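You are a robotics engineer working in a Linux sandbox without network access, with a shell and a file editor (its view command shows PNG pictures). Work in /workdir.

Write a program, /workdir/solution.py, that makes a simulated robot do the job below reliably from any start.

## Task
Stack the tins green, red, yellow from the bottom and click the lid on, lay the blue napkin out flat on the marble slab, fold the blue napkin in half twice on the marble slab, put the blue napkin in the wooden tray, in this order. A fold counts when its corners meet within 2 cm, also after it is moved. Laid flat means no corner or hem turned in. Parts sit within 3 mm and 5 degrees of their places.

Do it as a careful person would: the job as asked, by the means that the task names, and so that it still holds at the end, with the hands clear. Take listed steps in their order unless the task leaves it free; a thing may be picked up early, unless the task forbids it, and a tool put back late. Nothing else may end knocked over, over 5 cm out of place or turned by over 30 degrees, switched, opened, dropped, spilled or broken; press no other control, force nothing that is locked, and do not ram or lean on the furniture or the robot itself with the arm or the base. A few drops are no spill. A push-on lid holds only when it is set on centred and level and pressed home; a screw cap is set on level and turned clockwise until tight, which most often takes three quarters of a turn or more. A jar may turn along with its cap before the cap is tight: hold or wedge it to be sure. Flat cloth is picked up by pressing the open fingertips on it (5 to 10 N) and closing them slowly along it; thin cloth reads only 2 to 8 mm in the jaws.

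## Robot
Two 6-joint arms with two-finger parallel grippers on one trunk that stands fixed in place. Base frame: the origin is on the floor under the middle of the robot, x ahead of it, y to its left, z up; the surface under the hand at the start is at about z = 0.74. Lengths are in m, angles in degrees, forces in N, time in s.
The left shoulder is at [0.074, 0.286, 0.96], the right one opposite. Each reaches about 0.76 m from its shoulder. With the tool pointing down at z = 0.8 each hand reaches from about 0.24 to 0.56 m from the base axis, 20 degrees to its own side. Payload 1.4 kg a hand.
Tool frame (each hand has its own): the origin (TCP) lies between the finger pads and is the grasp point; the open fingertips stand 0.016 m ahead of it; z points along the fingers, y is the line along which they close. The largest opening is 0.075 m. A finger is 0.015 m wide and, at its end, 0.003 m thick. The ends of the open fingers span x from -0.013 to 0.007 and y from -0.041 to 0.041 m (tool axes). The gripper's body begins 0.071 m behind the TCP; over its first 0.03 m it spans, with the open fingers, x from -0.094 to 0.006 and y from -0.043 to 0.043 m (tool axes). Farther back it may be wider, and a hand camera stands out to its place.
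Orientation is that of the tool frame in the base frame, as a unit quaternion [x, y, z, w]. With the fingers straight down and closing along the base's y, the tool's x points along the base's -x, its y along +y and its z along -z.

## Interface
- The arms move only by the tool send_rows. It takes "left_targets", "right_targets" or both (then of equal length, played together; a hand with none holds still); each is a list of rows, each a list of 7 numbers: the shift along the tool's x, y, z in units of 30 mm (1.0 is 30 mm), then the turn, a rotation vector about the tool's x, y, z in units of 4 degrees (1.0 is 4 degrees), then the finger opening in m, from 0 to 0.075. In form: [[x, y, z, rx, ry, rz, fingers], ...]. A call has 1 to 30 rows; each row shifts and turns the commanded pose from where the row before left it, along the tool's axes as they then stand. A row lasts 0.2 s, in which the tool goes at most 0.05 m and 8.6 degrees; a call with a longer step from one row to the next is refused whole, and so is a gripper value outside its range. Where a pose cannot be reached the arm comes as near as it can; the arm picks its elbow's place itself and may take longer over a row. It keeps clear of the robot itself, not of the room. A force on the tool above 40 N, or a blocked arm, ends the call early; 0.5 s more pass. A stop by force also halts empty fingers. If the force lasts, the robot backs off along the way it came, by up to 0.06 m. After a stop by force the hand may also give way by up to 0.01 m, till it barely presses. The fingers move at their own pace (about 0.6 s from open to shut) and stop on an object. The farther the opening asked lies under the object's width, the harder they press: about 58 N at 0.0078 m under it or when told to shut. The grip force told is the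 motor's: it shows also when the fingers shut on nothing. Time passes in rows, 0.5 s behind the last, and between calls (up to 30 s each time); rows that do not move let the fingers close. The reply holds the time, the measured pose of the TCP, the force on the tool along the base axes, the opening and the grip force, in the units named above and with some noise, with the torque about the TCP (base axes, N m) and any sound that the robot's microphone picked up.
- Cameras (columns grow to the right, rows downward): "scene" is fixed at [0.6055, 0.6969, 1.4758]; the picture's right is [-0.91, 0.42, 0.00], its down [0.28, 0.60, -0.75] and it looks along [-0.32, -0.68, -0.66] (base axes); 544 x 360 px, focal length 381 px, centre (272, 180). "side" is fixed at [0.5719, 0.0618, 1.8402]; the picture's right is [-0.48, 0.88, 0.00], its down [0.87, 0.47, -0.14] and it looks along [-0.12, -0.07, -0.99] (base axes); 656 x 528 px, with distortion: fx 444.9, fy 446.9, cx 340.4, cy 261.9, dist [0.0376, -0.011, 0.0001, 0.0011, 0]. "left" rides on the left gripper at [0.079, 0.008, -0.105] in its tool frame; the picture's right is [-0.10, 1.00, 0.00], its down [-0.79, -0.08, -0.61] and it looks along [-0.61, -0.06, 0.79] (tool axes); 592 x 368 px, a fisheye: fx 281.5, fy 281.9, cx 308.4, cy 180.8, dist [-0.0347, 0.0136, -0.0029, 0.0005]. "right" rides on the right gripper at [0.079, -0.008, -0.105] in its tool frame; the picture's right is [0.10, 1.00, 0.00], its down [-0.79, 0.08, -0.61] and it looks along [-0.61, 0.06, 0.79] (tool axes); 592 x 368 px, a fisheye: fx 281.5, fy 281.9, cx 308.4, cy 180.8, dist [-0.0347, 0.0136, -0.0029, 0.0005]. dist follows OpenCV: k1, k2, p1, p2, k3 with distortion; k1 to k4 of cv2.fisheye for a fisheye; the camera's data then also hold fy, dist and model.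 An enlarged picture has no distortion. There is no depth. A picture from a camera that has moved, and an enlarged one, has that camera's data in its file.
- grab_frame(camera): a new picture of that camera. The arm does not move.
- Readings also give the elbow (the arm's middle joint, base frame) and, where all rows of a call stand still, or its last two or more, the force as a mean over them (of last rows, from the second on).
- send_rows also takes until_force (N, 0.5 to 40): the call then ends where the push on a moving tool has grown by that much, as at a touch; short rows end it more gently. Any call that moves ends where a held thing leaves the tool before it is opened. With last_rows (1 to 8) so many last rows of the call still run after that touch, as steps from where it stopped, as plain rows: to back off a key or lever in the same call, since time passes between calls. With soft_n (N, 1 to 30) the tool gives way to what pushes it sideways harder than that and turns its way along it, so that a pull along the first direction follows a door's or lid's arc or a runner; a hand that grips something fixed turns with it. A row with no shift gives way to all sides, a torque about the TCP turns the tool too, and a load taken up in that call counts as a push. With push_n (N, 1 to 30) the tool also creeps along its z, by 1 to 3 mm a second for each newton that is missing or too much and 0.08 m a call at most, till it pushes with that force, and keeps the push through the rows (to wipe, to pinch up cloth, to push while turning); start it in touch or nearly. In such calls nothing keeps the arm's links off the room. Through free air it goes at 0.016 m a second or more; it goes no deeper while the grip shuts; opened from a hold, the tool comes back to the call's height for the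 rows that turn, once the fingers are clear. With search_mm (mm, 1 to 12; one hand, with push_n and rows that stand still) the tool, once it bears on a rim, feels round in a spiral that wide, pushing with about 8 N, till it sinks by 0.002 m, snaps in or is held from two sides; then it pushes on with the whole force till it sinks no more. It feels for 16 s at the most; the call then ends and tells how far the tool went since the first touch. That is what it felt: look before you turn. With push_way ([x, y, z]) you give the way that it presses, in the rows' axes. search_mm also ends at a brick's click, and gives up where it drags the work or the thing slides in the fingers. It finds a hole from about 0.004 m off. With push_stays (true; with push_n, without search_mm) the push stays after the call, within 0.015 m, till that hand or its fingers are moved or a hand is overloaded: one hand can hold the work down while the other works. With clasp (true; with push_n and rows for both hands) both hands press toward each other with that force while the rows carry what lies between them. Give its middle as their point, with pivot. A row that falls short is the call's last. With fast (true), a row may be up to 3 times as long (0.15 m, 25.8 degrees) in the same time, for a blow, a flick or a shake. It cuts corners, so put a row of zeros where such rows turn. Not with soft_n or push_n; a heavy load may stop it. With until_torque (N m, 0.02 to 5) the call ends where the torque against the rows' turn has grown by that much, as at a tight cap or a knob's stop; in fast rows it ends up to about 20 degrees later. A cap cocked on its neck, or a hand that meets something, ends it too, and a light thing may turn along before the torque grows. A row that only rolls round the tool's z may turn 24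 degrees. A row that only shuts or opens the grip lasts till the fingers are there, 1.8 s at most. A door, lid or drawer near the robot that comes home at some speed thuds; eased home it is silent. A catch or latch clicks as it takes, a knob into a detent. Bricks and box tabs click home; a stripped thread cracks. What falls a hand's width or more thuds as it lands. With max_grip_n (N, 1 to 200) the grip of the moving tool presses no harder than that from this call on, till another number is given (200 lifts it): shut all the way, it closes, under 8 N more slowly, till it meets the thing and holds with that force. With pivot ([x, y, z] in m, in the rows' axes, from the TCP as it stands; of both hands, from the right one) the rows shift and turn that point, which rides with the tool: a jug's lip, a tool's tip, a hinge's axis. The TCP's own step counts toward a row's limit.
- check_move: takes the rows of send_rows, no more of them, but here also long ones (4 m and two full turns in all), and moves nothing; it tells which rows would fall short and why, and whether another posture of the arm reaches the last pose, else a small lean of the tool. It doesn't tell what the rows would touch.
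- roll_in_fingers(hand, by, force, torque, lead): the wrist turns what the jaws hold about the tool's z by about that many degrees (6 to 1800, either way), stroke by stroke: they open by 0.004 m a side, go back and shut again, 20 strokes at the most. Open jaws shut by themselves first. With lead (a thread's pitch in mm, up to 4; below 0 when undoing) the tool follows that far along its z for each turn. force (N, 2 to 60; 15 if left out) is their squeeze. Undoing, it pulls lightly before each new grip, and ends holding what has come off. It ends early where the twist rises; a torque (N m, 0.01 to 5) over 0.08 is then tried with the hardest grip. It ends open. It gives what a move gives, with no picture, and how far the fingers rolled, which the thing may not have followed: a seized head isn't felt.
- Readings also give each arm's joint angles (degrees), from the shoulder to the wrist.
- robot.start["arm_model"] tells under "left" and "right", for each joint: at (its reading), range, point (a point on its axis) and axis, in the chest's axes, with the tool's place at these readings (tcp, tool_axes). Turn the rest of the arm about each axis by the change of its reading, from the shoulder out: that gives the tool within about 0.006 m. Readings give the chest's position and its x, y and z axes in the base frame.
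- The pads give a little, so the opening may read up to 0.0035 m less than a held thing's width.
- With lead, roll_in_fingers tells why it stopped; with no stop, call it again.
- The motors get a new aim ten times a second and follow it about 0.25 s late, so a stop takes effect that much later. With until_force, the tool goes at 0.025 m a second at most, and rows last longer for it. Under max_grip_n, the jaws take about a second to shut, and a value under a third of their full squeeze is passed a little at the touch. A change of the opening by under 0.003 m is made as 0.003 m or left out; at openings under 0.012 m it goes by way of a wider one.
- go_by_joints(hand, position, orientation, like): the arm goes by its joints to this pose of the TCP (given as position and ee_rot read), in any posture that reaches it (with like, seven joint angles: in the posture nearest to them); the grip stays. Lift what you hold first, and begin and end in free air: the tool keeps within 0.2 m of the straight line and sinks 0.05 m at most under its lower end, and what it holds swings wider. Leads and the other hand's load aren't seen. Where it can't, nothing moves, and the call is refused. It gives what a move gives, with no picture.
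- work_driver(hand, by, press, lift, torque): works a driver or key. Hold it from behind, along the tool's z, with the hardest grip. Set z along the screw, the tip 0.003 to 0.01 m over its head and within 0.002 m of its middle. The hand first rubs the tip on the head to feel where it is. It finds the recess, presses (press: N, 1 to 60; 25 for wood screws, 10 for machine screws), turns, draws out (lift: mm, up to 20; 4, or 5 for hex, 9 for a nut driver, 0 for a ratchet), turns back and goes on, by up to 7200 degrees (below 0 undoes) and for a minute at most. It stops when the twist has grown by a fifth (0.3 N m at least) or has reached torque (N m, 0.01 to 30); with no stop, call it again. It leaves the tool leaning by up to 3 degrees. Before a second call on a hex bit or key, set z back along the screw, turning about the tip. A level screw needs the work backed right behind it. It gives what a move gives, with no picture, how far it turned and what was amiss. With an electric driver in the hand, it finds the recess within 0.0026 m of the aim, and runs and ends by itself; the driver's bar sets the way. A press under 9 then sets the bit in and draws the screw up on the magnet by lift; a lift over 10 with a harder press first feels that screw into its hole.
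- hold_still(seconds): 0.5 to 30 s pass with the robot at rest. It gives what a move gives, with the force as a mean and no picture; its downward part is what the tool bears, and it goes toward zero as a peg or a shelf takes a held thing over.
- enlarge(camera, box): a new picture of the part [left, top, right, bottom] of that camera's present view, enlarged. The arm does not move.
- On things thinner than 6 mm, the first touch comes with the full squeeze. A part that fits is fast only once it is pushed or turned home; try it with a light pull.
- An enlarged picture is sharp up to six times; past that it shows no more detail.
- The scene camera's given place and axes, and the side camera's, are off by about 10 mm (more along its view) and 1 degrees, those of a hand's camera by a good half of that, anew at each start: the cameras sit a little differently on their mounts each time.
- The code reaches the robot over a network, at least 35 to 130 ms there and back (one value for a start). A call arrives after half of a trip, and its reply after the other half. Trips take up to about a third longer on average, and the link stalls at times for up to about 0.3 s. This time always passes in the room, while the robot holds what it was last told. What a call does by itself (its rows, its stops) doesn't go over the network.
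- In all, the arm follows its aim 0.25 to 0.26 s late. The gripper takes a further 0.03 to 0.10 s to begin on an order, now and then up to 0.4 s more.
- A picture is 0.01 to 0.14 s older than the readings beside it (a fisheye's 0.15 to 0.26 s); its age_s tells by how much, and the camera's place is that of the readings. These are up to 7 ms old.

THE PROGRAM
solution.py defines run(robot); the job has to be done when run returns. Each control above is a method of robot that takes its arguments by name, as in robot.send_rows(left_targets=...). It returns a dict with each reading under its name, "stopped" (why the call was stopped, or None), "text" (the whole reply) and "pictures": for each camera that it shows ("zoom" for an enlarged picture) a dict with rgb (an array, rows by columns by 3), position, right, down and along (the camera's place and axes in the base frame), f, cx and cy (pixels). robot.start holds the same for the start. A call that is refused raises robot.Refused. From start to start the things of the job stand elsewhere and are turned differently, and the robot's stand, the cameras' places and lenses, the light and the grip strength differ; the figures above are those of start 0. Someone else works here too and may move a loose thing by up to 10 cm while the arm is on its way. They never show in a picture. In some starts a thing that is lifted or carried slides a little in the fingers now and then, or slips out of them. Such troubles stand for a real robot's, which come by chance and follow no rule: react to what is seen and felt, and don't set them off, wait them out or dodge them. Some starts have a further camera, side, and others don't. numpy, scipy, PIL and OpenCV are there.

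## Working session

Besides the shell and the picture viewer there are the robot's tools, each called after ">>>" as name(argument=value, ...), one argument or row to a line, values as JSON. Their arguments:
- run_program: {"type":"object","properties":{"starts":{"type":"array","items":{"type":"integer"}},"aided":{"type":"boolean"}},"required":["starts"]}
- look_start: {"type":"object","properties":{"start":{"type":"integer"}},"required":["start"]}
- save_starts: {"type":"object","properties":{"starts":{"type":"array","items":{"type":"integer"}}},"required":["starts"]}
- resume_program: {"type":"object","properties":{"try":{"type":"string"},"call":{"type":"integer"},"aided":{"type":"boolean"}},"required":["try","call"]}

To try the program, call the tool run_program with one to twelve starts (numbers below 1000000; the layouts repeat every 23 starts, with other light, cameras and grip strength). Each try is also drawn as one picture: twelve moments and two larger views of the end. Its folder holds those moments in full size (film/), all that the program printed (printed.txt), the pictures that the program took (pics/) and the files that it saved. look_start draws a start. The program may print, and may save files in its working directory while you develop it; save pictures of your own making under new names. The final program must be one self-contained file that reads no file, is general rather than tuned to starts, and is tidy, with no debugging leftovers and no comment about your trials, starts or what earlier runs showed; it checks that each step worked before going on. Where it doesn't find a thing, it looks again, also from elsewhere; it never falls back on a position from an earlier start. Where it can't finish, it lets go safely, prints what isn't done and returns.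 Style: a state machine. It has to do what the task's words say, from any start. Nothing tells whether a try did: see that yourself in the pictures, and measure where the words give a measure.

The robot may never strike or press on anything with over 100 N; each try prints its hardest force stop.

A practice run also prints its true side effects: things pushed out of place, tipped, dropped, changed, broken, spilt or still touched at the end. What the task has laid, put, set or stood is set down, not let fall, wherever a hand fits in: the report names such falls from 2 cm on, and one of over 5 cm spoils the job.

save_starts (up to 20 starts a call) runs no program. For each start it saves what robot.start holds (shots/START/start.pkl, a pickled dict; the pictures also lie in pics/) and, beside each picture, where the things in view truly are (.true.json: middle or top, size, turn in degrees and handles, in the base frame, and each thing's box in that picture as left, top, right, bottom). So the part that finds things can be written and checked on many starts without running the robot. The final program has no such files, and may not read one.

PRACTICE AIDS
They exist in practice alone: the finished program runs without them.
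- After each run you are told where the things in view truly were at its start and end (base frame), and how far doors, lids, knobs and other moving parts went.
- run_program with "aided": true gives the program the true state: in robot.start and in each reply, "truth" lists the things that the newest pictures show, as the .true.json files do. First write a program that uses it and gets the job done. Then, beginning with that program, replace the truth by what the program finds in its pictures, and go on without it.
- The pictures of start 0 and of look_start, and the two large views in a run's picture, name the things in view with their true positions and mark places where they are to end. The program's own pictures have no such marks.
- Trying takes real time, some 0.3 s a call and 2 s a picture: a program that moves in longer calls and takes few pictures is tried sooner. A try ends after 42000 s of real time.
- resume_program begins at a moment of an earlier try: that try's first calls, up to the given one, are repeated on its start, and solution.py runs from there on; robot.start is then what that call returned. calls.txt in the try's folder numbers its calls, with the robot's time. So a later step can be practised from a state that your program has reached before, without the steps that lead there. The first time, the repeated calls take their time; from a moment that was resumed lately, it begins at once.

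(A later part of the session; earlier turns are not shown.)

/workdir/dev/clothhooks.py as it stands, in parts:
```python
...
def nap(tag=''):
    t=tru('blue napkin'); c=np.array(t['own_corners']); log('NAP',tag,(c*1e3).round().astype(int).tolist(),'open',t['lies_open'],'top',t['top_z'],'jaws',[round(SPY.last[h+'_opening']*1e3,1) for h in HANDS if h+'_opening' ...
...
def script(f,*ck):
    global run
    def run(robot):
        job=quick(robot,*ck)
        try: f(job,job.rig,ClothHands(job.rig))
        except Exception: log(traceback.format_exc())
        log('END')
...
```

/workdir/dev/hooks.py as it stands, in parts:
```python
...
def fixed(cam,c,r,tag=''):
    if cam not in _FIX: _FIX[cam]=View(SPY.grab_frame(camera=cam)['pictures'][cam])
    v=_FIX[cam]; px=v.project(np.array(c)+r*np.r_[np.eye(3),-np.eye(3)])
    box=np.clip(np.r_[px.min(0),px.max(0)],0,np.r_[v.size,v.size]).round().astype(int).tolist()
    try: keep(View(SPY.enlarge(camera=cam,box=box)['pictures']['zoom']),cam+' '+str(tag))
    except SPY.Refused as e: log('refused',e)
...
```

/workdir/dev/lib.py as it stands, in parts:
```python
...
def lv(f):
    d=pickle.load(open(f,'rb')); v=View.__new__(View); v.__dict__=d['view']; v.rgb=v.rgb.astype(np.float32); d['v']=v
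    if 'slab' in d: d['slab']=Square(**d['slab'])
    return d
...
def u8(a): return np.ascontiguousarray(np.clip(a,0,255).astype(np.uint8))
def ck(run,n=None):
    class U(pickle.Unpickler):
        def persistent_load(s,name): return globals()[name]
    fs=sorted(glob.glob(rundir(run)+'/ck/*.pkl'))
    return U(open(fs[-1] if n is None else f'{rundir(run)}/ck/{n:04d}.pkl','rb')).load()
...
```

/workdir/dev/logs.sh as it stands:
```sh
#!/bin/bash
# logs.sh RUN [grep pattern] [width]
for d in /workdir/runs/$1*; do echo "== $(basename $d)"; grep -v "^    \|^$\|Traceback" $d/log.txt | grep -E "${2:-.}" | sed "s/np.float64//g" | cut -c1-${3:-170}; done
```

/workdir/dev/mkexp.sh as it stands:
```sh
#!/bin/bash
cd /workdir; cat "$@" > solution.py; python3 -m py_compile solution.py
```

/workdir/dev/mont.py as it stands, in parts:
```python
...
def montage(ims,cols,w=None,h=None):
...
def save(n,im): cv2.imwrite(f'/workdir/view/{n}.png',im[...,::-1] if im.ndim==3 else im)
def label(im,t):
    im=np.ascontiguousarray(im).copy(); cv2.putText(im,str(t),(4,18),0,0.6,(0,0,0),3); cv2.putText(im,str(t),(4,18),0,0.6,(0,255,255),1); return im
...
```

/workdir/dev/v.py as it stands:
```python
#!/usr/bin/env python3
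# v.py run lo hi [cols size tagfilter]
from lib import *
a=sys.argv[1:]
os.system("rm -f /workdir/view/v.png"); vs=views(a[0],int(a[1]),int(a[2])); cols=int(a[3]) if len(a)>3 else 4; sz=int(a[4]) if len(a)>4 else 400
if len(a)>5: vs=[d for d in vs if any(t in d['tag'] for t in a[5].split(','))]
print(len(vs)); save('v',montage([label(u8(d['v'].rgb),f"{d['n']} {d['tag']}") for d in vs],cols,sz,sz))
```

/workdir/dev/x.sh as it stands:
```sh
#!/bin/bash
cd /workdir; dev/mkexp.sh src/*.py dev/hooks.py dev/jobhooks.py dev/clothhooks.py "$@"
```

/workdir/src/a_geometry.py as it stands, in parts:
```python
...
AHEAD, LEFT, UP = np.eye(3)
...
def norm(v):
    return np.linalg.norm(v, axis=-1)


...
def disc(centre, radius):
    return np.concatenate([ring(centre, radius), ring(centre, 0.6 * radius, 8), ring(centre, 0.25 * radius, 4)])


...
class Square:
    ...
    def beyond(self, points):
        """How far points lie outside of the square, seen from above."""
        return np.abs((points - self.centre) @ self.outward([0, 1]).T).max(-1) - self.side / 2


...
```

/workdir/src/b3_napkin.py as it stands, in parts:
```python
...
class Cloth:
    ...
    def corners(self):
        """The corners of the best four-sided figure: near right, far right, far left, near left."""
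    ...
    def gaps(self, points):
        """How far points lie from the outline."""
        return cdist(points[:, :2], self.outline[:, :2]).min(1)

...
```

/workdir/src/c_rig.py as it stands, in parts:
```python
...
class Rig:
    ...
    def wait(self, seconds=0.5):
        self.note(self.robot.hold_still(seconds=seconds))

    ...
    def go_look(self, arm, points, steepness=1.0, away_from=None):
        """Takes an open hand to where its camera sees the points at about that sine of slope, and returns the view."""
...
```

>>> run_program(
  starts=[1,4,7,11,17,20],
  aided=true,
)

```text
start 1: the program ran to its end; ended at 1301 s after 749 calls; force stops 0; side effects: lunch napkin is still touched; picture: runs/033_start1/film.png
truly, at the start (base frame, m): green tiffin tin middle [0.3, 0.24, 0.763], turned -172.0 degrees; red tiffin tin middle [0.258, -0.249, 0.763], turned -91.0 degrees; yellow tiffin tin middle [0.304, 0.374, 0.763], turned -49.0 degrees; tiffin lid middle [0.275, -0.375, 0.754], turned -51.0 degrees; blue napkin middle [0.548, -0.281, 0.763], its own corners [[0.548, -0.266, 0.741], [0.613, -0.341, 0.743], [0.574, -0.261, 0.79], [0.461, -0.209, 0.741]], 17% lying open; marble slab top [0.41, -0.01, 0.75], turned -90.0 degrees; lunch tray top [0.501, 0.319, 0.745], turned -91.0 degrees; wooden tray middle [0.501, 0.319, 0.751], turned -91.0 degrees
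truly, at the end (base frame, m): green tiffin tin middle [0.301, 0.241, 0.763], turned -172.0 degrees; red tiffin tin middle [0.301, 0.241, 0.803], turned -94.0 degrees; yellow tiffin tin middle [0.301, 0.242, 0.843], turned -48.0 degrees; tiffin lid middle [0.301, 0.242, 0.874], turned 76.0 degrees; blue napkin middle [0.565, -0.017, 0.753], its own corners [[0.402, -0.158, 0.751], [0.454, 0.148, 0.751], [0.664, 0.122, 0.747], [0.639, -0.15, 0.804]], 82% lying open; marble slab top [0.41, -0.01, 0.75], turned -90.0 degrees; lunch tray top [0.501, 0.319, 0.745], turned -91.0 degrees

start 4: the program ran to its end; ended at 1222 s after 641 calls; force stops 0; side effects: lunch napkin is still touched; picture: runs/033_start4/film.png
truly, at the start (base frame, m): green tiffin tin middle [0.297, 0.412, 0.763], turned 11.0 degrees; red tiffin tin middle [0.221, -0.09, 0.763], turned -88.0 degrees; yellow tiffin tin middle [0.266, 0.525, 0.763], turned 1.0 degrees; tiffin lid middle [0.248, -0.215, 0.754], turned 120.0 degrees; blue napkin middle [0.47, -0.148, 0.764], its own corners [[0.456, -0.116, 0.741], [0.556, -0.129, 0.741], [0.475, -0.092, 0.743], [0.381, -0.144, 0.748]], 15% lying open; marble slab top [0.36, 0.14, 0.75], turned -90.0 degrees; lunch tray top [0.509, 0.459, 0.745], turned -96.0 degrees; wooden tray middle [0.509, 0.459, 0.751], turned -96.0 degrees
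truly, at the end (base frame, m): green tiffin tin middle [0.297, 0.412, 0.763], turned 11.0 degrees; red tiffin tin middle [0.297, 0.413, 0.803], turned -20.0 degrees; yellow tiffin tin middle [0.297, 0.413, 0.843], turned 1.0 degrees; tiffin lid middle [0.297, 0.413, 0.874], turned 153.0 degrees; blue napkin middle [0.667, 0.019, 0.757], its own corners [[0.674, 0.073, 0.743], [0.673, 0.142, 0.741], [0.53, -0.032, 0.756], [0.669, -0.103, 0.744]], 34% lying open; marble slab top [0.36, 0.14, 0.75], turned -90.0 degrees; lunch tray top [0.509, 0.459, 0.745], turned -96.0 degrees

start 7: the program ran to its end; ended at 1124 s after 633 calls; force stops 0; side effects: none; picture: runs/033_start7/film.png
truly, at the start (base frame, m): green tiffin tin middle [0.336, 0.523, 0.763], turned 39.0 degrees; red tiffin tin middle [0.386, 0.044, 0.763], turned -122.0 degrees; yellow tiffin tin middle [0.346, 0.654, 0.763], turned -77.0 degrees; tiffin lid middle [0.442, -0.085, 0.754], turned 172.0 degrees; blue napkin middle [0.638, 0.003, 0.763], its own corners [[0.634, 0.024, 0.741], [0.712, -0.054, 0.741], [0.673, 0.046, 0.741], [0.528, 0.056, 0.742]], 17% lying open; marble slab top [0.46, 0.29, 0.75], turned -90.0 degrees; lunch tray top [0.53, 0.602, 0.745], turned -90.0 degrees; wooden tray middle [0.53, 0.602, 0.751], turned -90.0 degrees
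truly, at the end (base frame, m): green tiffin tin middle [0.336, 0.524, 0.763], turned 39.0 degrees; red tiffin tin middle [0.336, 0.525, 0.803], turned -52.0 degrees; yellow tiffin tin middle [0.336, 0.525, 0.843], turned -75.0 degrees; tiffin lid middle [0.336, 0.525, 0.874], turned -116.0 degrees; blue napkin middle [0.43, -0.024, 0.753], its own corners [[0.36, -0.051, 0.751], [0.4, 0.159, 0.768], [0.396, -0.1, 0.752], [0.467, -0.041, 0.774]], 28% lying open; marble slab top [0.46, 0.29, 0.75], turned -90.0 degrees; lunch tray top [0.53, 0.602, 0.745], turned -90.0 degrees

start 11: the program ran to its end; ended at 869 s after 516 calls; force stops 0; side effects: none; picture: runs/033_start11/film.png
truly, at the start (base frame, m): green tiffin tin middle [0.204, 0.473, 0.763], turned -143.0 degrees; red tiffin tin middle [0.229, 0.002, 0.763], turned -90.0 degrees; yellow tiffin tin middle [0.226, 0.633, 0.763], turned -52.0 degrees; tiffin lid middle [0.257, -0.121, 0.754], turned 158.0 degrees; blue napkin middle [0.496, -0.026, 0.765], its own corners [[0.506, 0.001, 0.741], [0.571, -0.073, 0.741], [0.549, 0.01, 0.747], [0.41, -0.006, 0.741]], 17% lying open; marble slab top [0.36, 0.24, 0.75], turned -90.0 degrees; lunch tray top [0.44, 0.571, 0.745], turned -89.0 degrees; wooden tray middle [0.44, 0.571, 0.751], turned -89.0 degrees
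truly, at the end (base frame, m): green tiffin tin middle [0.204, 0.473, 0.763], turned -143.0 degrees; red tiffin tin middle [0.204, 0.474, 0.803], turned -15.0 degrees; yellow tiffin tin middle [0.204, 0.475, 0.843], turned -36.0 degrees; tiffin lid middle [0.204, 0.475, 0.874], turned -118.0 degrees; blue napkin middle [0.65, 0.016, 0.752], its own corners [[0.643, -0.048, 0.741], [0.594, 0.076, 0.756], [0.701, -0.087, 0.743], [0.554, -0.035, 0.758]], 28% lying open; marble slab top [0.36, 0.24, 0.75], turned -90.0 degrees; lunch tray top [0.44, 0.571, 0.745], turned -89.0 degrees

start 17: the program ran to its end; ended at 870 s after 537 calls; force stops 0; side effects: none; picture: runs/033_start17/film.png
truly, at the start (base frame, m): green tiffin tin middle [0.399, 0.152, 0.763], turned -108.0 degrees; red tiffin tin middle [0.382, -0.341, 0.763], turned -87.0 degrees; yellow tiffin tin middle [0.355, 0.289, 0.763], turned -124.0 degrees; tiffin lid middle [0.452, -0.467, 0.754], turned 94.0 degrees; blue napkin middle [0.628, -0.393, 0.762], its own corners [[0.625, -0.359, 0.741], [0.715, -0.406, 0.741], [0.668, -0.347, 0.76], [0.572, -0.343, 0.741]], 15% lying open; marble slab top [0.51, -0.11, 0.75], turned -90.0 degrees; lunch tray top [0.606, 0.217, 0.745], turned -86.0 degrees; wooden tray middle [0.606, 0.217, 0.751], turned -86.0 degrees
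truly, at the end (base frame, m): green tiffin tin middle [0.399, 0.152, 0.763], turned -108.0 degrees; red tiffin tin middle [0.4, 0.152, 0.803], turned -33.0 degrees; yellow tiffin tin middle [0.4, 0.153, 0.843], turned -126.0 degrees; tiffin lid middle [0.4, 0.153, 0.874], turned 165.0 degrees; blue napkin middle [0.668, -0.117, 0.76], its own corners [[0.686, -0.135, 0.756], [0.567, -0.145, 0.767], [0.685, -0.009, 0.754], [0.627, -0.081, 0.788]], 31% lying open; marble slab top [0.51, -0.11, 0.75], turned -90.0 degrees; lunch tray top [0.606, 0.217, 0.745], turned -86.0 degrees; wooden tray middle [0.606, 0.217, 0.751], turned -86.0 degrees

start 20: the program ran to its end; ended at 823 s after 554 calls; force stops 0; side effects: none; picture: runs/033_start20/film.png
truly, at the start (base frame, m): green tiffin tin middle [0.391, 0.264, 0.763], turned -160.0 degrees; red tiffin tin middle [0.431, -0.243, 0.763], turned 177.0 degrees; yellow tiffin tin middle [0.388, 0.417, 0.763], turned 16.0 degrees; tiffin lid middle [0.453, -0.358, 0.754], turned 98.0 degrees; blue napkin middle [0.627, -0.312, 0.761], its own corners [[0.616, -0.297, 0.741], [0.724, -0.296, 0.741], [0.639, -0.253, 0.741], [0.496, -0.283, 0.744]], 19% lying open; marble slab top [0.51, -0.01, 0.75], turned -90.0 degrees; lunch tray top [0.577, 0.303, 0.745], turned -88.0 degrees; wooden tray middle [0.577, 0.303, 0.751], turned -88.0 degrees
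truly, at the end (base frame, m): green tiffin tin middle [0.392, 0.265, 0.763], turned -161.0 degrees; red tiffin tin middle [0.393, 0.265, 0.803], turned -41.0 degrees; yellow tiffin tin middle [0.393, 0.265, 0.843], turned 17.0 degrees; tiffin lid middle [0.393, 0.265, 0.874], turned -172.0 degrees; blue napkin middle [0.73, -0.018, 0.75], its own corners [[0.745, 0.154, 0.743], [0.594, -0.011, 0.753], [0.733, -0.234, 0.741], [0.649, -0.018, 0.761]], 41% lying open; marble slab top [0.51, -0.01, 0.75], turned -90.0 degrees; lunch tray top [0.577, 0.303, 0.745], turned -88.0 degrees
```

```bash
cd /workdir; dev/logs.sh 033 "SETBACK|Error|END|-> done" 150; dev/n.py 033 10 190
```

```text
== 033_start1
[289 336s 353r] SETBACK draw_out Setback('the arm was stopped: stopped in row 4 (right hand): the held thing left the tool; the commanded pose is now 
[370 493s 751r] SETBACK change_grip Setback('the napkin is not in sight') ['change_grip', 'change_grip', 'lay_away', 'observe', '__init__']
[572 925s 1838r] SETBACK change_grip Setback('the arm was stopped: stopped in row 1 (right hand): the held thing left the tool; the commanded pose is 
[749 1301s 3247r] END
== 033_start11
[142 173s 139r] SETBACK move_part Setback('the arm was stopped: stopped in row 7 (left hand): the held thing left the tool; the commanded pose is now 
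[303 433s 637r] SETBACK change_grip Setback('the arm was stopped: out of reach') ['change_grip', 'change_grip', 'lay_away', 'observe', 'go_look', 'tra
[357 548s 893r] SETBACK stretch Setback('the napkin is not in sight') ['stretch', 'stretch', 'lay_away', 'observe', '__init__']
[374 580s 920r] SETBACK draw_out Setback('the napkin cannot be pinched there') ['draw_out', 'draw_out', '_pn', 'pinch']
[514 865s 1668r] SETBACK change_grip Setback('the napkin is not in sight') ['change_grip', 'change_grip', 'lay_away', 'observe', '__init__']
[516 869s 1674r] END
== 033_start17
[321 418s 489r] SETBACK stretch Setback('the napkin slipped from the fingers') ['stretch', 'stretch', 'lay_away', 'carry']
[373 537s 745r] SETBACK stretch Setback('the napkin is not in sight') ['stretch', 'stretch', 'lay_away', 'observe', '__init__']
[428 648s 1013r] SETBACK stretch Setback('the napkin is not in sight') ['stretch', 'stretch', 'lay_away', 'observe', '__init__']
[535 867s 1502r] SETBACK change_grip Setback('the napkin is not in sight') ['change_grip', 'change_grip', 'lay_away', 'observe', '__init__']
[537 870s 1506r] END
== 033_start20
[423 554s 989r] SETBACK change_grip Setback('the arm was stopped: out of reach') ['change_grip', 'change_grip', 'lay_away', 'observe', 'go_look', 'tra
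[440 580s 1008r] SETBACK draw_out Setback('the napkin cannot be pinched there') ['draw_out', 'draw_out', '_pn', 'pinch']
[488 682s 1213r] SETBACK stretch Setback('the napkin slipped from the fingers') ['stretch', 'stretch', 'lay_away', 'carry']
[552 820s 1538r] SETBACK stretch Setback('the napkin is not in sight') ['stretch', 'stretch', 'lay_away', 'observe', '__init__']
[554 822s 1541r] END
== 033_start4
[397 680s 1180r] SETBACK lay_flat Setback('the arm was stopped: stopped in row 18 (right hand): the held thing left the tool; the commanded pose is no
[480 856s 1581r] SETBACK change_grip Setback('the napkin cannot be pinched there') ['change_grip', 'change_grip', '_pn', 'pinch']
[641 1222s 3319r] END
== 033_start7
[462 784s 1390r] SETBACK change_grip Setback('the napkin cannot be pinched there') ['change_grip', 'change_grip', '_pn', 'pinch']
[508 888s 1617r] SETBACK change_grip Setback('the napkin cannot be pinched there') ['change_grip', 'change_grip', '_pn', 'pinch']
[570 1003s 1887r] SETBACK change_grip Setback('the napkin cannot be pinched there') ['change_grip', 'change_grip', '_pn', 'pinch']
[631 1121s 2384r] SETBACK stretch Setback('the cloth did not come up between the fingers') ['stretch', 'stretch', '_pn', 'pinch']
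[633 1124s 2398r] END
103
```

View /workdir/view/v.png

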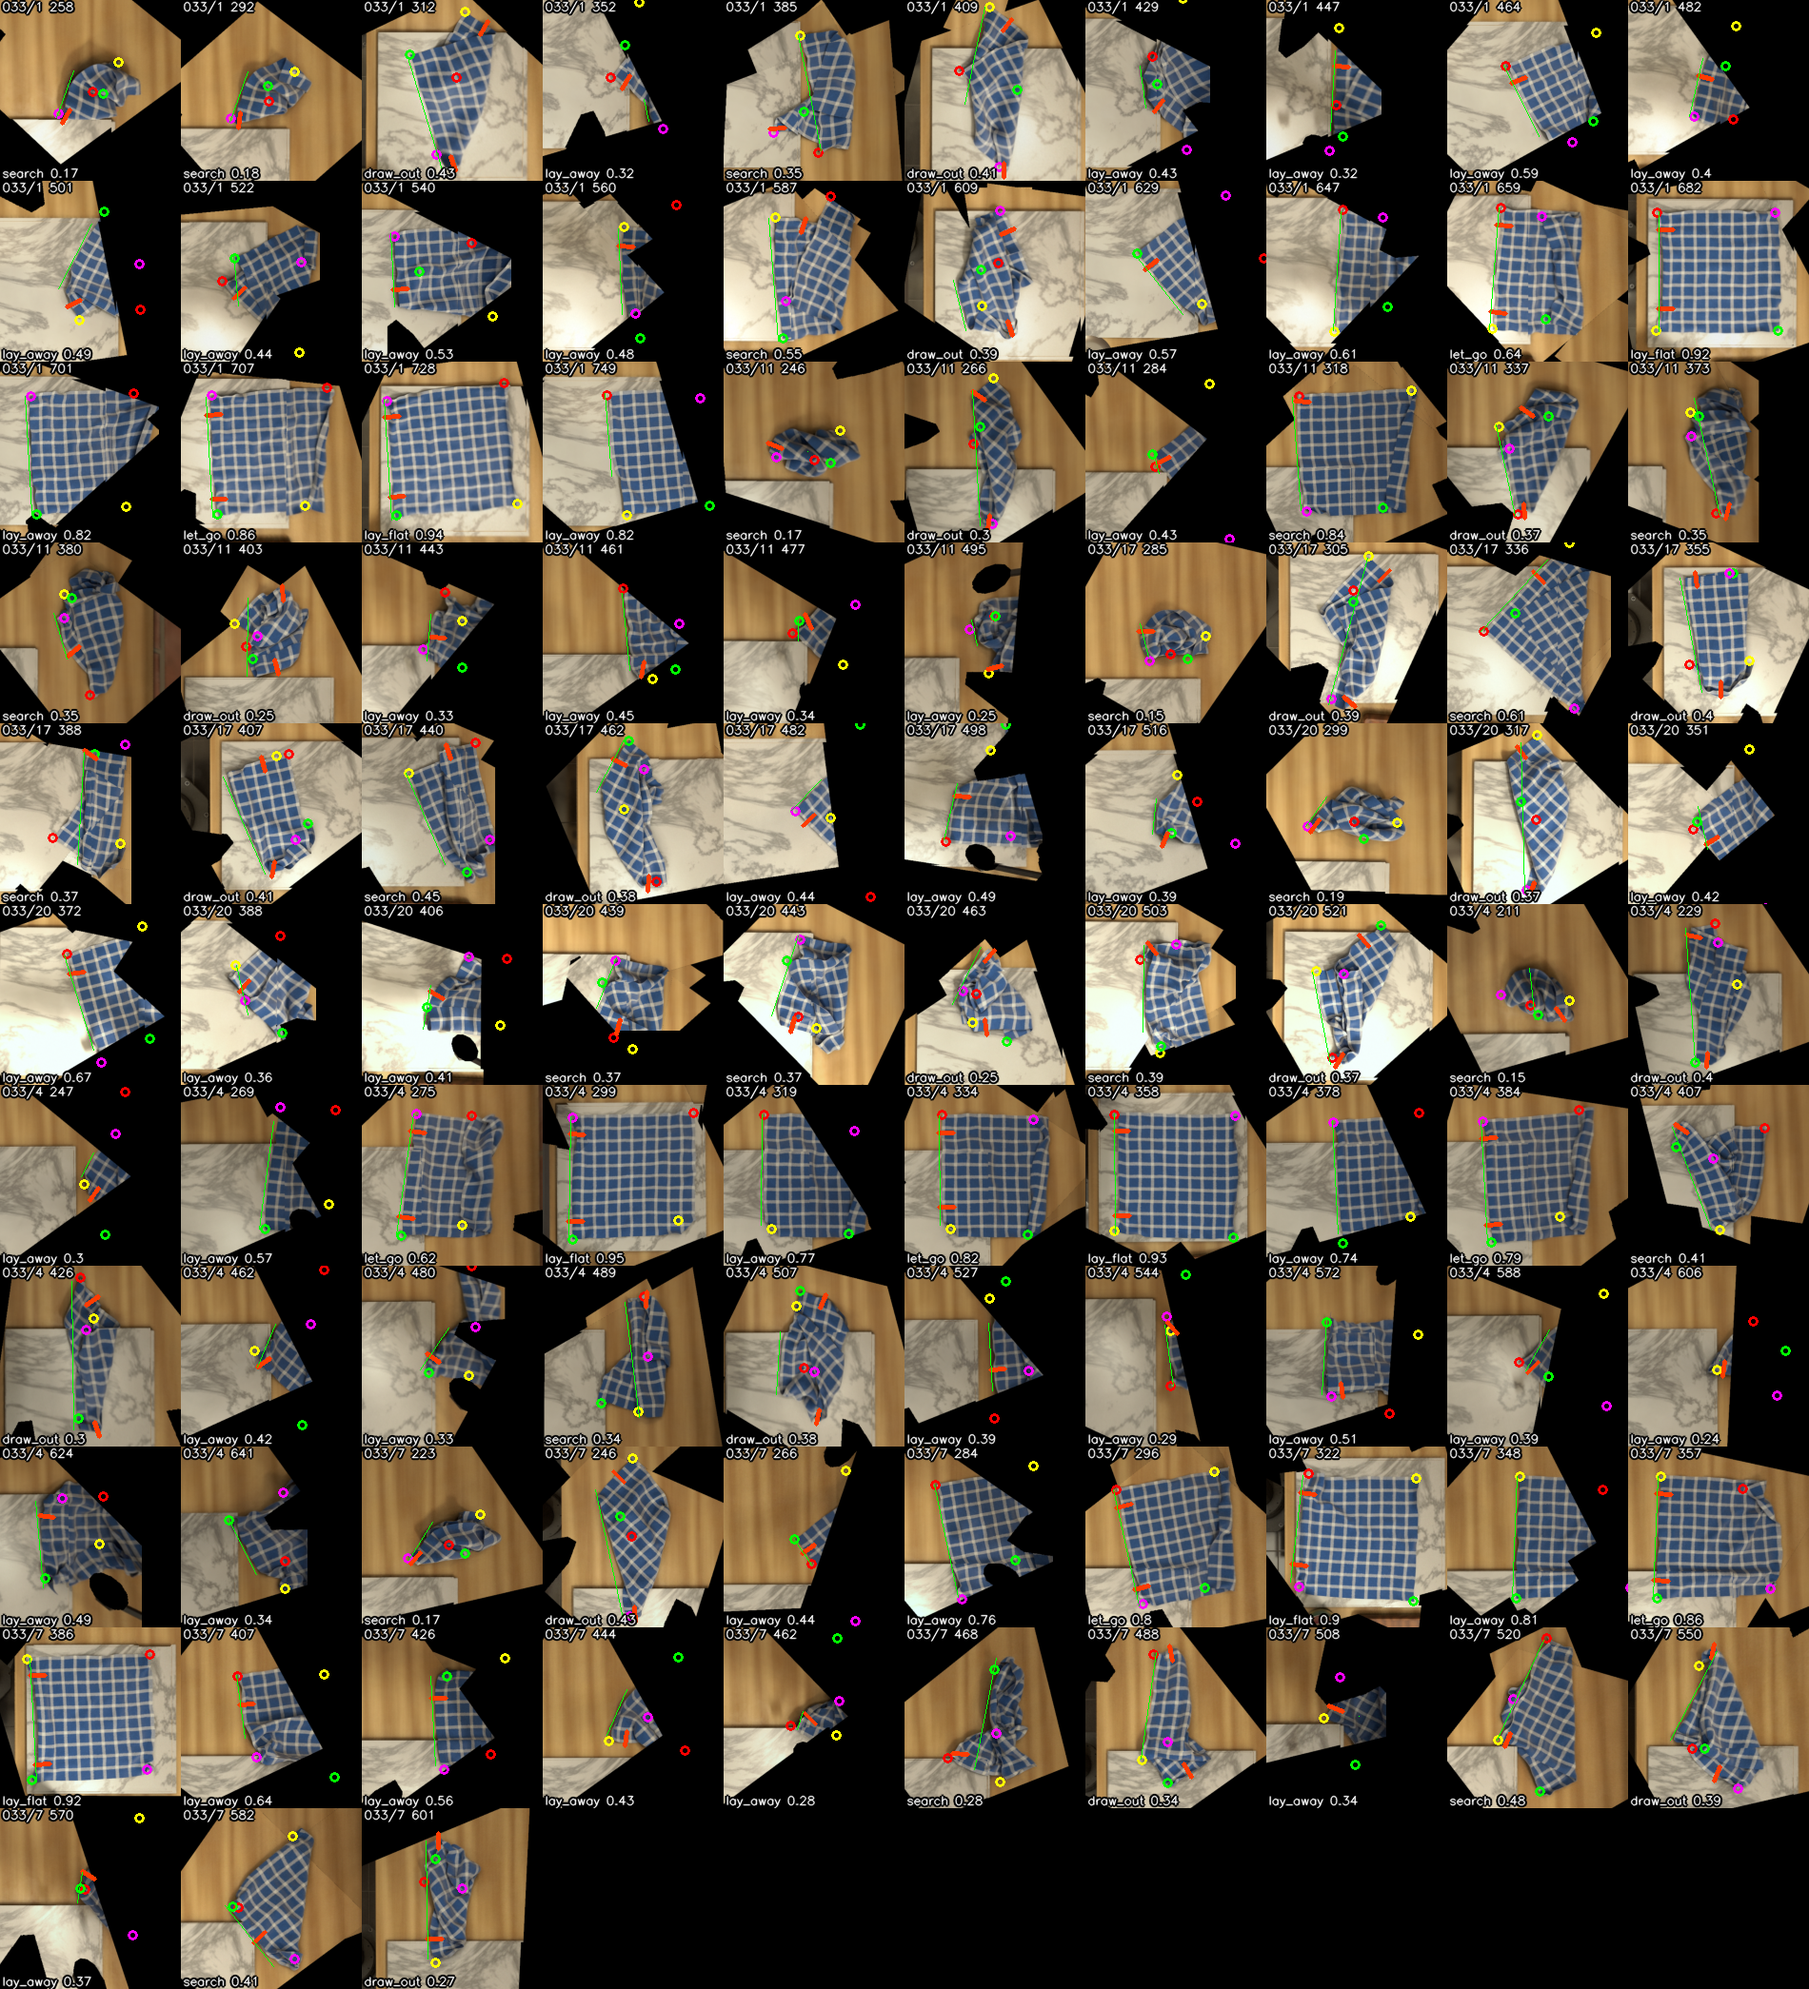

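```bash
cd /workdir && R=0.19 dev/n.py 033 3 520 lay_flat; cp view/v.png view/a.png; python3 - <<'EOF'
import sys; sys.path.insert(0,'/workdir/dev')
from lib import *
ims=[]
for r,lo,hi in (('033_start1',590,749),('033_start4',210,380),('033_start7',220,410)):
    for f in sorted(glob.glob(f'/workdir/runs/{r}/v/*.pkl')):
        if lo<int(f[-8:-4])<hi:
            d=lv(f)
            if 'hang' in d['tag']: ims.append(label(u8(d['v'].rgb),r[9:]+' '+str(d['n'])))
save('v',montage(ims,8,230,230))
EOF
```

```text
6
```

View /workdir/view/a.png

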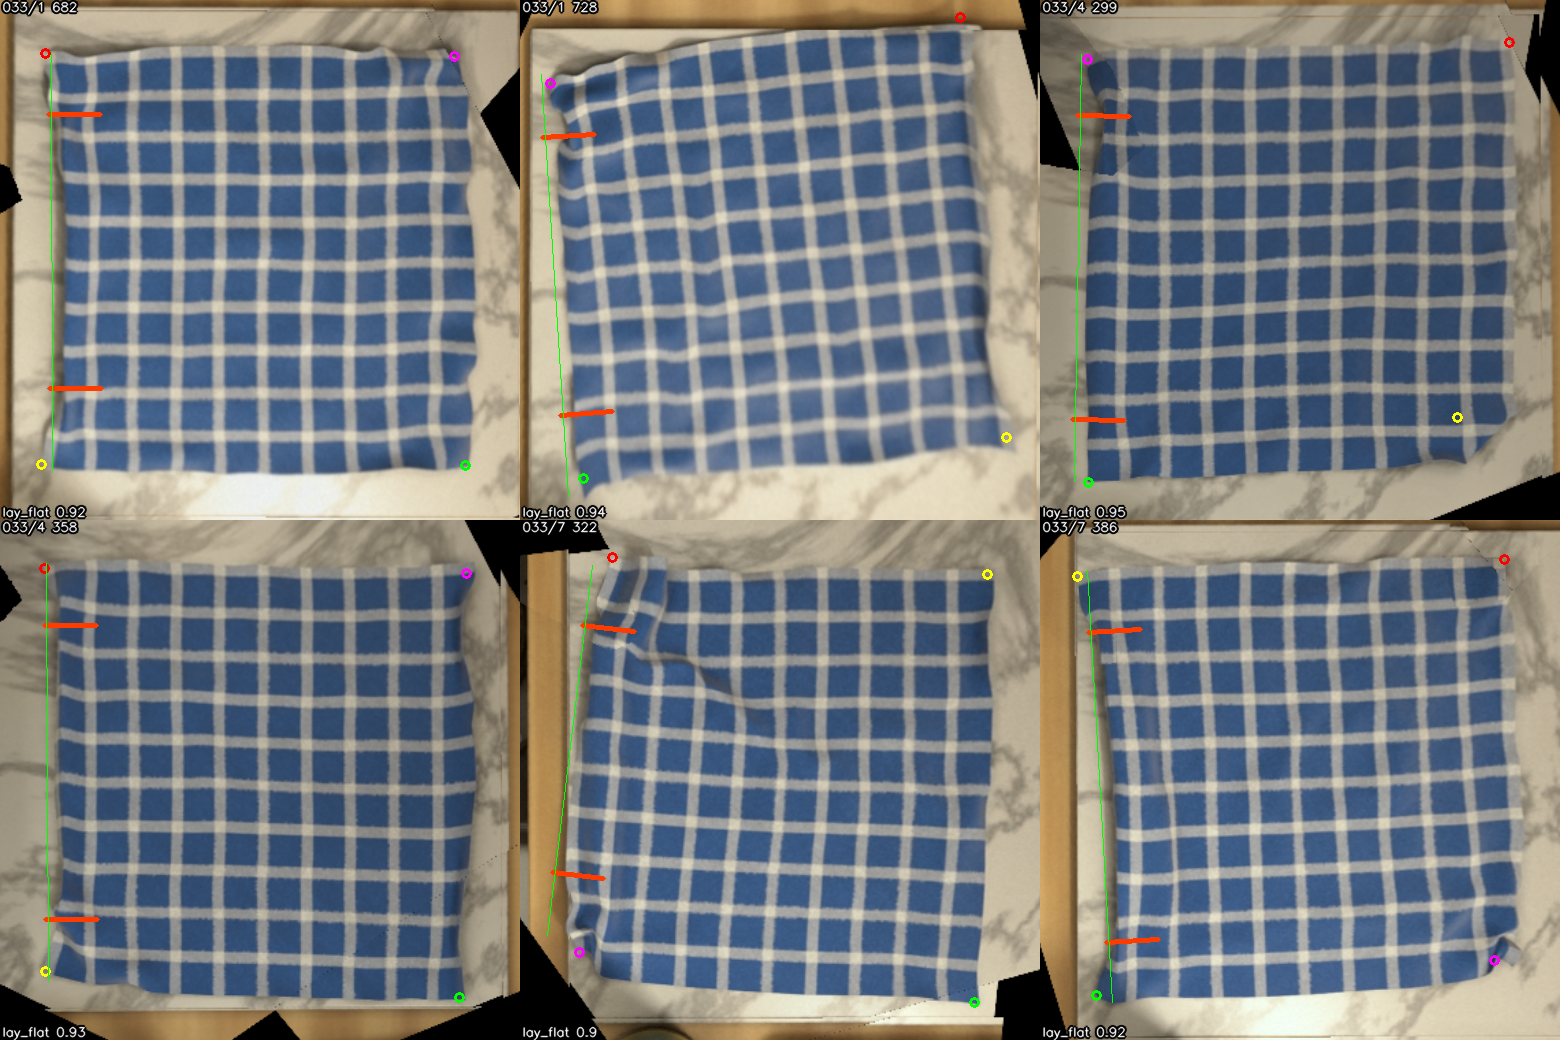

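View /workdir/view/v.png

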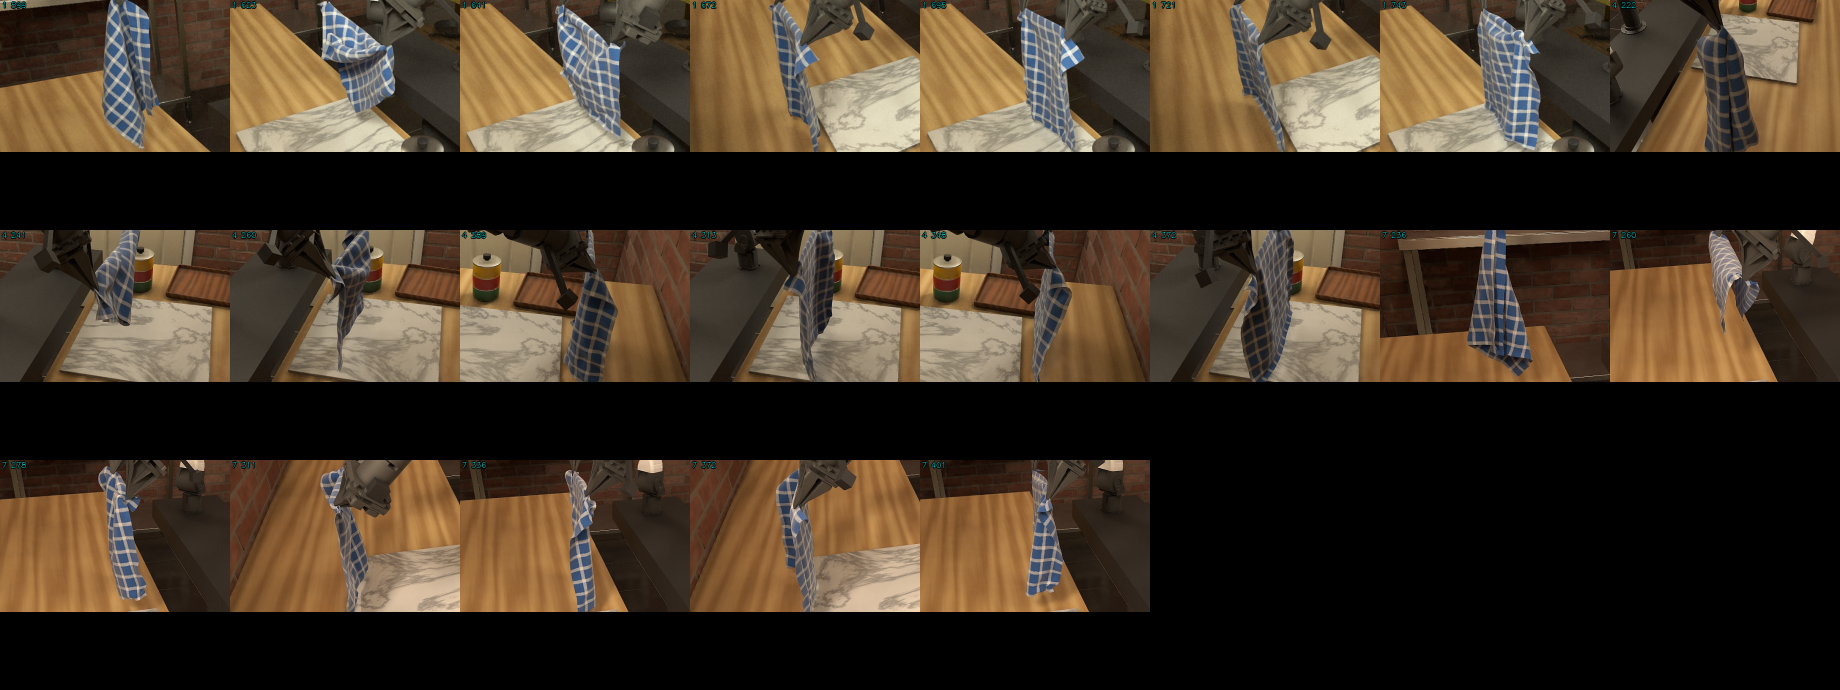

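```bash
cd /workdir && for s in 11:303 20:423 17:321 20:488 4:397 1:572 1:289 11:142; do echo "== $s"; grep -B3 "^\[${s#*:} .*SETBACK" runs/033_start${s%:*}/log.txt | head -3 | grep -v STATE| sed 's/; the commanded pose is now.*\]\[\? \[/ [/' | cut -c1-420; done; grep -h drawn runs/033*/log.txt | grep -o "'[a-z]*', [0-9.]*" | awk '{printf "%d\n",$2*1000}' | sort -n | uniq -c | tr '\n' ' '
python3 - <<'EOF'
import sys; sys.path.insert(0,'/workdir/dev')
from lib import *
for r,n in (('1',682),('1',728),('4',299),('4',358),('7',322),('7',386)):
    job,T=ck('033_start'+r,n); c=job.napkin.cloth; co=c.corners(); sides=np.roll(co,-1,0)-co; tc=np.array(T['blue napkin']['own_corners'])
    print(r,n,(norm(sides)*1e3).round(),(c.gaps(co)*1e3).round(),(c.gaps((co+np.linspace(0.1,.9,12)[:,None,None]*sides).reshape(-1,3)).max()*1e3).round(),round(c.share,2),(job.rig.slab.beyond(c.outline).max()*1e3).round(),'true',(norm(np.roll(tc,-1,0)-tc)*1e3).round(),tc[:,2],T['blue napkin']['top_z'])
EOF
```

```text
== 11:303
[294 406s 569r]   drawn 0.038 9 [('left', 0.0018, [1.0, 0.0, 5.0])]
[303 433s 637r]   REPLY send_rows None ['right hand out of reach, approached as far as the arm can: row 6 (row 6: joint 4 at its end (1 is at the shoulder); short by 0.011 m and 1.0 degrees)'] [11.9, 70.1, 0.0, 39.8, 37.2, 65.2, -49.0] [41.7, 54.2, 0.0, 33.8, 87.7, 102.3, -75.2]
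== 20:423
[417 536s 935r]   drawn 0.038 9 [('right', 0.0021, [-0.0, 1.0, 5.0])]
[423 554s 989r]   REPLY send_rows None ['left hand out of reach, approached as far as the arm can: row 13 (row 13: the arm would meet the other arm; short by 0.025 m and 7.0 degrees)'] [59.0, 32.7, 0.0, 70.1, 52.1, 114.8, -33.0] [13.7, 74.3, 0.0, 34.7, 30.2, 69.8, -77.1]
== 17:321
[305 374s 394r]   seen draw_out 1 share 0.42 hem [0.385] open 0.39
[318 405s 449r]   drawn 0.038 9 [('left', 0.0009, [13.0, -3.0, 10.0]), ('right', 0.0019, [-3.0, 2.0, 4.0])]
== 20:488
[473 651s 1119r]   REPLY send_rows stopped in row 9 (right hand): the held thing left the tool [10.6, 49.3, 0.0, 84.3, 34.7, 84.5, -28.2]
[475 653s 1125r]   drawn 0.038 9 [('right', 0.0, [-6.0, 1.0, 2.0]), ('left', 0.0016, [-0.0, -2.0, 3.0])]
[485 670s 1181r]   drawn 0.046 11 [('right', 0.0013, [-3.0, 3.0, 4.0])]
== 4:397
[396 674s 1163r]   drawn 0.038 9 [('left', 0.0018, [1.0, -1.0, 4.0]), ('right', 0.0078, [2.0, -4.0, 3.0])]
[397 680s 1180r]   REPLY send_rows stopped in row 18 (right hand): the held thing left the tool [33.3, 20.1, 0.0, 97.2, 10.2, 82.0, -58.7]
== 1:572
[571 924s 1834r]   drawn 0.038 9 [('right', 0.0, [-1.0, -1.0, 3.0])]
[572 925s 1838r]   REPLY send_rows stopped in row 1 (right hand): the held thing left the tool [20.7, 66.7, 0.0, 48.1, 50.7, 70.0, -51.3]
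== 1:289
[278 320s 314r]   drawn 0.046 11 [('right', 0.0, [-7.0, -0.0, 10.0])]
[288 334s 350r]   drawn 0.054 13 [('right', 0.0, [-8.0, 1.0, 11.0])]
[289 336s 353r]   REPLY send_rows stopped in row 4 (right hand): the held thing left the tool [17.9, 51.7, 0.0, 78.8, 49.5, 90.3, -46.2]
== 11:142
[131 162s 130r]   refind yellow [0.2284 0.6275 0.7869] [ 0.3 -0.2]
[141 170s 137r]   grip yellow [ -5.6  42.  -13.5] tilt [1.7 0.6] open 0.0035
[142 173s 139r]   REPLY send_rows stopped in row 7 (left hand): the held thing left the tool [-36.0, -9.9, 0.0, 100.4, 71.6, 91.0, 2.8]
     19 0      70 1      39 2       1 6       5 7       2 8 1 682 [297. 307. 300. 308.] [ 2. 10.  7.  1.] 8.0 0.96 -23.0 true [300. 310. 299. 299.] [0.751 0.751 0.751 0.762] 0.764
1 728 [305. 311. 309. 314.] [15.  7.  1.  2.] 11.0 0.99 3.0 true [309. 311. 290. 303.] [0.761 0.76  0.763 0.751] 0.764
4 299 [307. 305. 312. 313.] [ 3.  8. 22.  3.] 10.0 0.99 -18.0 true [277. 274. 309. 309.] [0.751 0.752 0.751 0.751] 0.763
4 358 [306. 316. 296. 309.] [2. 1. 3. 6.] 9.0 0.98 -5.0 true [294. 303. 310. 308.] [0.751 0.756 0.763 0.762] 0.768
7 322 [287. 314. 310. 301.] [ 5.  3.  2. 27.] 8.0 0.95 2.0 true [274. 313. 291. 290.] [0.751 0.757 0.753 0.751] 0.778
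7 386 [299. 309. 291. 316.] [ 1. 13. 15.  1.] 10.0 0.97 -1.0 true [312. 306. 292. 293.] [0.751 0.751 0.751 0.764] 0.767
```

```bash
cd /workdir && grep -h "NAP" runs/0[123]*/log.txt | grep -E "open (0.9|1)" | cut -c1-170 | awk '!s[$4$5$6$7$8$9$10$11$12$13$14$15$16$17$18$19]++' | head -12
cat > exp/w1.py <<'EOF'
def f(job,rig,H):
    n=job.napkin; nap('start'); c=n.cloth.corners()
    for k in range(2):
        rig.wait(10); fixed('scene',rig.slab.centre,0.2); nap('waited')
    R=rig.right
    for p in (c[1],c[0]+0.05*LEFT,c[2]):
        rig.go_look(R,disc(p,0.06),0.55)
script(f,'033_start1',682,682)
EOF
dev/x.sh exp/w1.py
```

```text
[71 106s 27r] NAP laid [[558, 150, 754], [286, 115, 784], [278, -165, 753], [564, -162, 751]] open 0.9 top 0.784 jaws [1.9, 1.9]
[77 111s 44r] NAP released [[558, 150, 754], [251, 142, 751], [267, -161, 765], [563, -162, 751]] open 0.96 top 0.765 jaws [29.8, 29.8]
[84 120s 50r] NAP  [[558, 150, 754], [251, 142, 751], [267, -161, 765], [563, -162, 751]] open 0.96 top 0.765 jaws []
[97 141s 24r] NAP pinched [[555, 147, 754], [259, 136, 751], [271, -154, 768], [552, -168, 751]] open 0.94 top 0.772 jaws [1.4, 1.7]
[86 121s 1r] NAP T3 [[558, 150, 754], [251, 142, 751], [267, -161, 765], [563, -162, 751]] open 0.96 top 0.765 jaws []
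[96 139s 29r] NAP pinched [[549, 132, 766], [251, 143, 751], [268, -161, 765], [554, -150, 751]] open 0.94 top 0.766 jaws [1.7, 1.4]
[93 138s 20r] NAP  [[558, 150, 754], [251, 142, 751], [259, -163, 762], [563, -162, 751]] open 0.96 top 0.762 jaws [74.9, 74.9]
[97 147s 45r] NAP pinched [[546, 150, 754], [266, 152, 751], [256, -150, 766], [548, -164, 751]] open 0.92 top 0.766 jaws [1.7, 0.0]
[95 155s 84r] NAP  [[562, 149, 754], [258, 147, 751], [270, -158, 766], [562, -162, 751]] open 0.96 top 0.766 jaws [53.3, 52.8]
[102 176s 140r] NAP  [[555, 147, 754], [257, 150, 751], [257, -151, 766], [549, -165, 751]] open 0.95 top 0.766 jaws [53.0, 53.0]
[109 207s 224r] NAP  [[565, 139, 754], [262, 152, 751], [259, -152, 766], [545, -171, 751]] open 0.95 top 0.766 jaws [52.6, 52.8]
[116 233s 311r] NAP  [[552, 135, 754], [249, 142, 751], [263, -161, 766], [526, -176, 751]] open 0.91 top 0.766 jaws [52.6, 53.5]
```

>>> resume_program(
  try="033_start1",
  call=682,
  aided=true,
)

```text
start 1: the program ran to its end; ended at 1182 s after 14 calls; force stops 0; side effects: none; picture: runs/034_start1/film.png
truly, at the start (base frame, m): green tiffin tin middle [0.3, 0.24, 0.763], turned -172.0 degrees; red tiffin tin middle [0.258, -0.249, 0.763], turned -91.0 degrees; yellow tiffin tin middle [0.304, 0.374, 0.763], turned -49.0 degrees; tiffin lid middle [0.275, -0.375, 0.754], turned -51.0 degrees; blue napkin middle [0.548, -0.281, 0.763], its own corners [[0.548, -0.266, 0.741], [0.613, -0.341, 0.743], [0.574, -0.261, 0.79], [0.461, -0.209, 0.741]], 17% lying open; marble slab top [0.41, -0.01, 0.75], turned -90.0 degrees; lunch tray top [0.501, 0.319, 0.745], turned -91.0 degrees; wooden tray middle [0.501, 0.319, 0.751], turned -91.0 degrees
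truly, at the end (base frame, m): green tiffin tin middle [0.301, 0.241, 0.763], turned -172.0 degrees; red tiffin tin middle [0.301, 0.241, 0.803], turned -94.0 degrees; yellow tiffin tin middle [0.301, 0.242, 0.843], turned -48.0 degrees; tiffin lid middle [0.301, 0.242, 0.874], turned 76.0 degrees; blue napkin middle [0.403, -0.014, 0.753], its own corners [[0.248, -0.163, 0.751], [0.246, 0.137, 0.751], [0.556, 0.137, 0.751], [0.547, -0.162, 0.762]], 92% lying open; marble slab top [0.41, -0.01, 0.75], turned -90.0 degrees; lunch tray top [0.501, 0.319, 0.745], turned -91.0 degrees; wooden tray middle [0.501, 0.319, 0.751], turned -91.0 degrees
```

```bash
cd /workdir; dev/logs.sh 034; cd dev; python3 v.py 034 683 999 3 520 right
```

```text
== 034_start1
09:27:49
[682 1148s 0r] NAP start [[248, -163, 751], [246, 137, 751], [556, 137, 751], [547, -162, 762]] open 0.92 top 0.764 jaws [74.9, 74.6]
[685 1158s 7r] NAP waited [[248, -163, 751], [246, 137, 751], [556, 137, 751], [547, -162, 762]] open 0.92 top 0.764 jaws []
[687 1169s 14r] NAP waited [[248, -163, 751], [246, 137, 751], [556, 137, 751], [547, -162, 762]] open 0.92 top 0.764 jaws []
[696 1182s 24r] END
3
```

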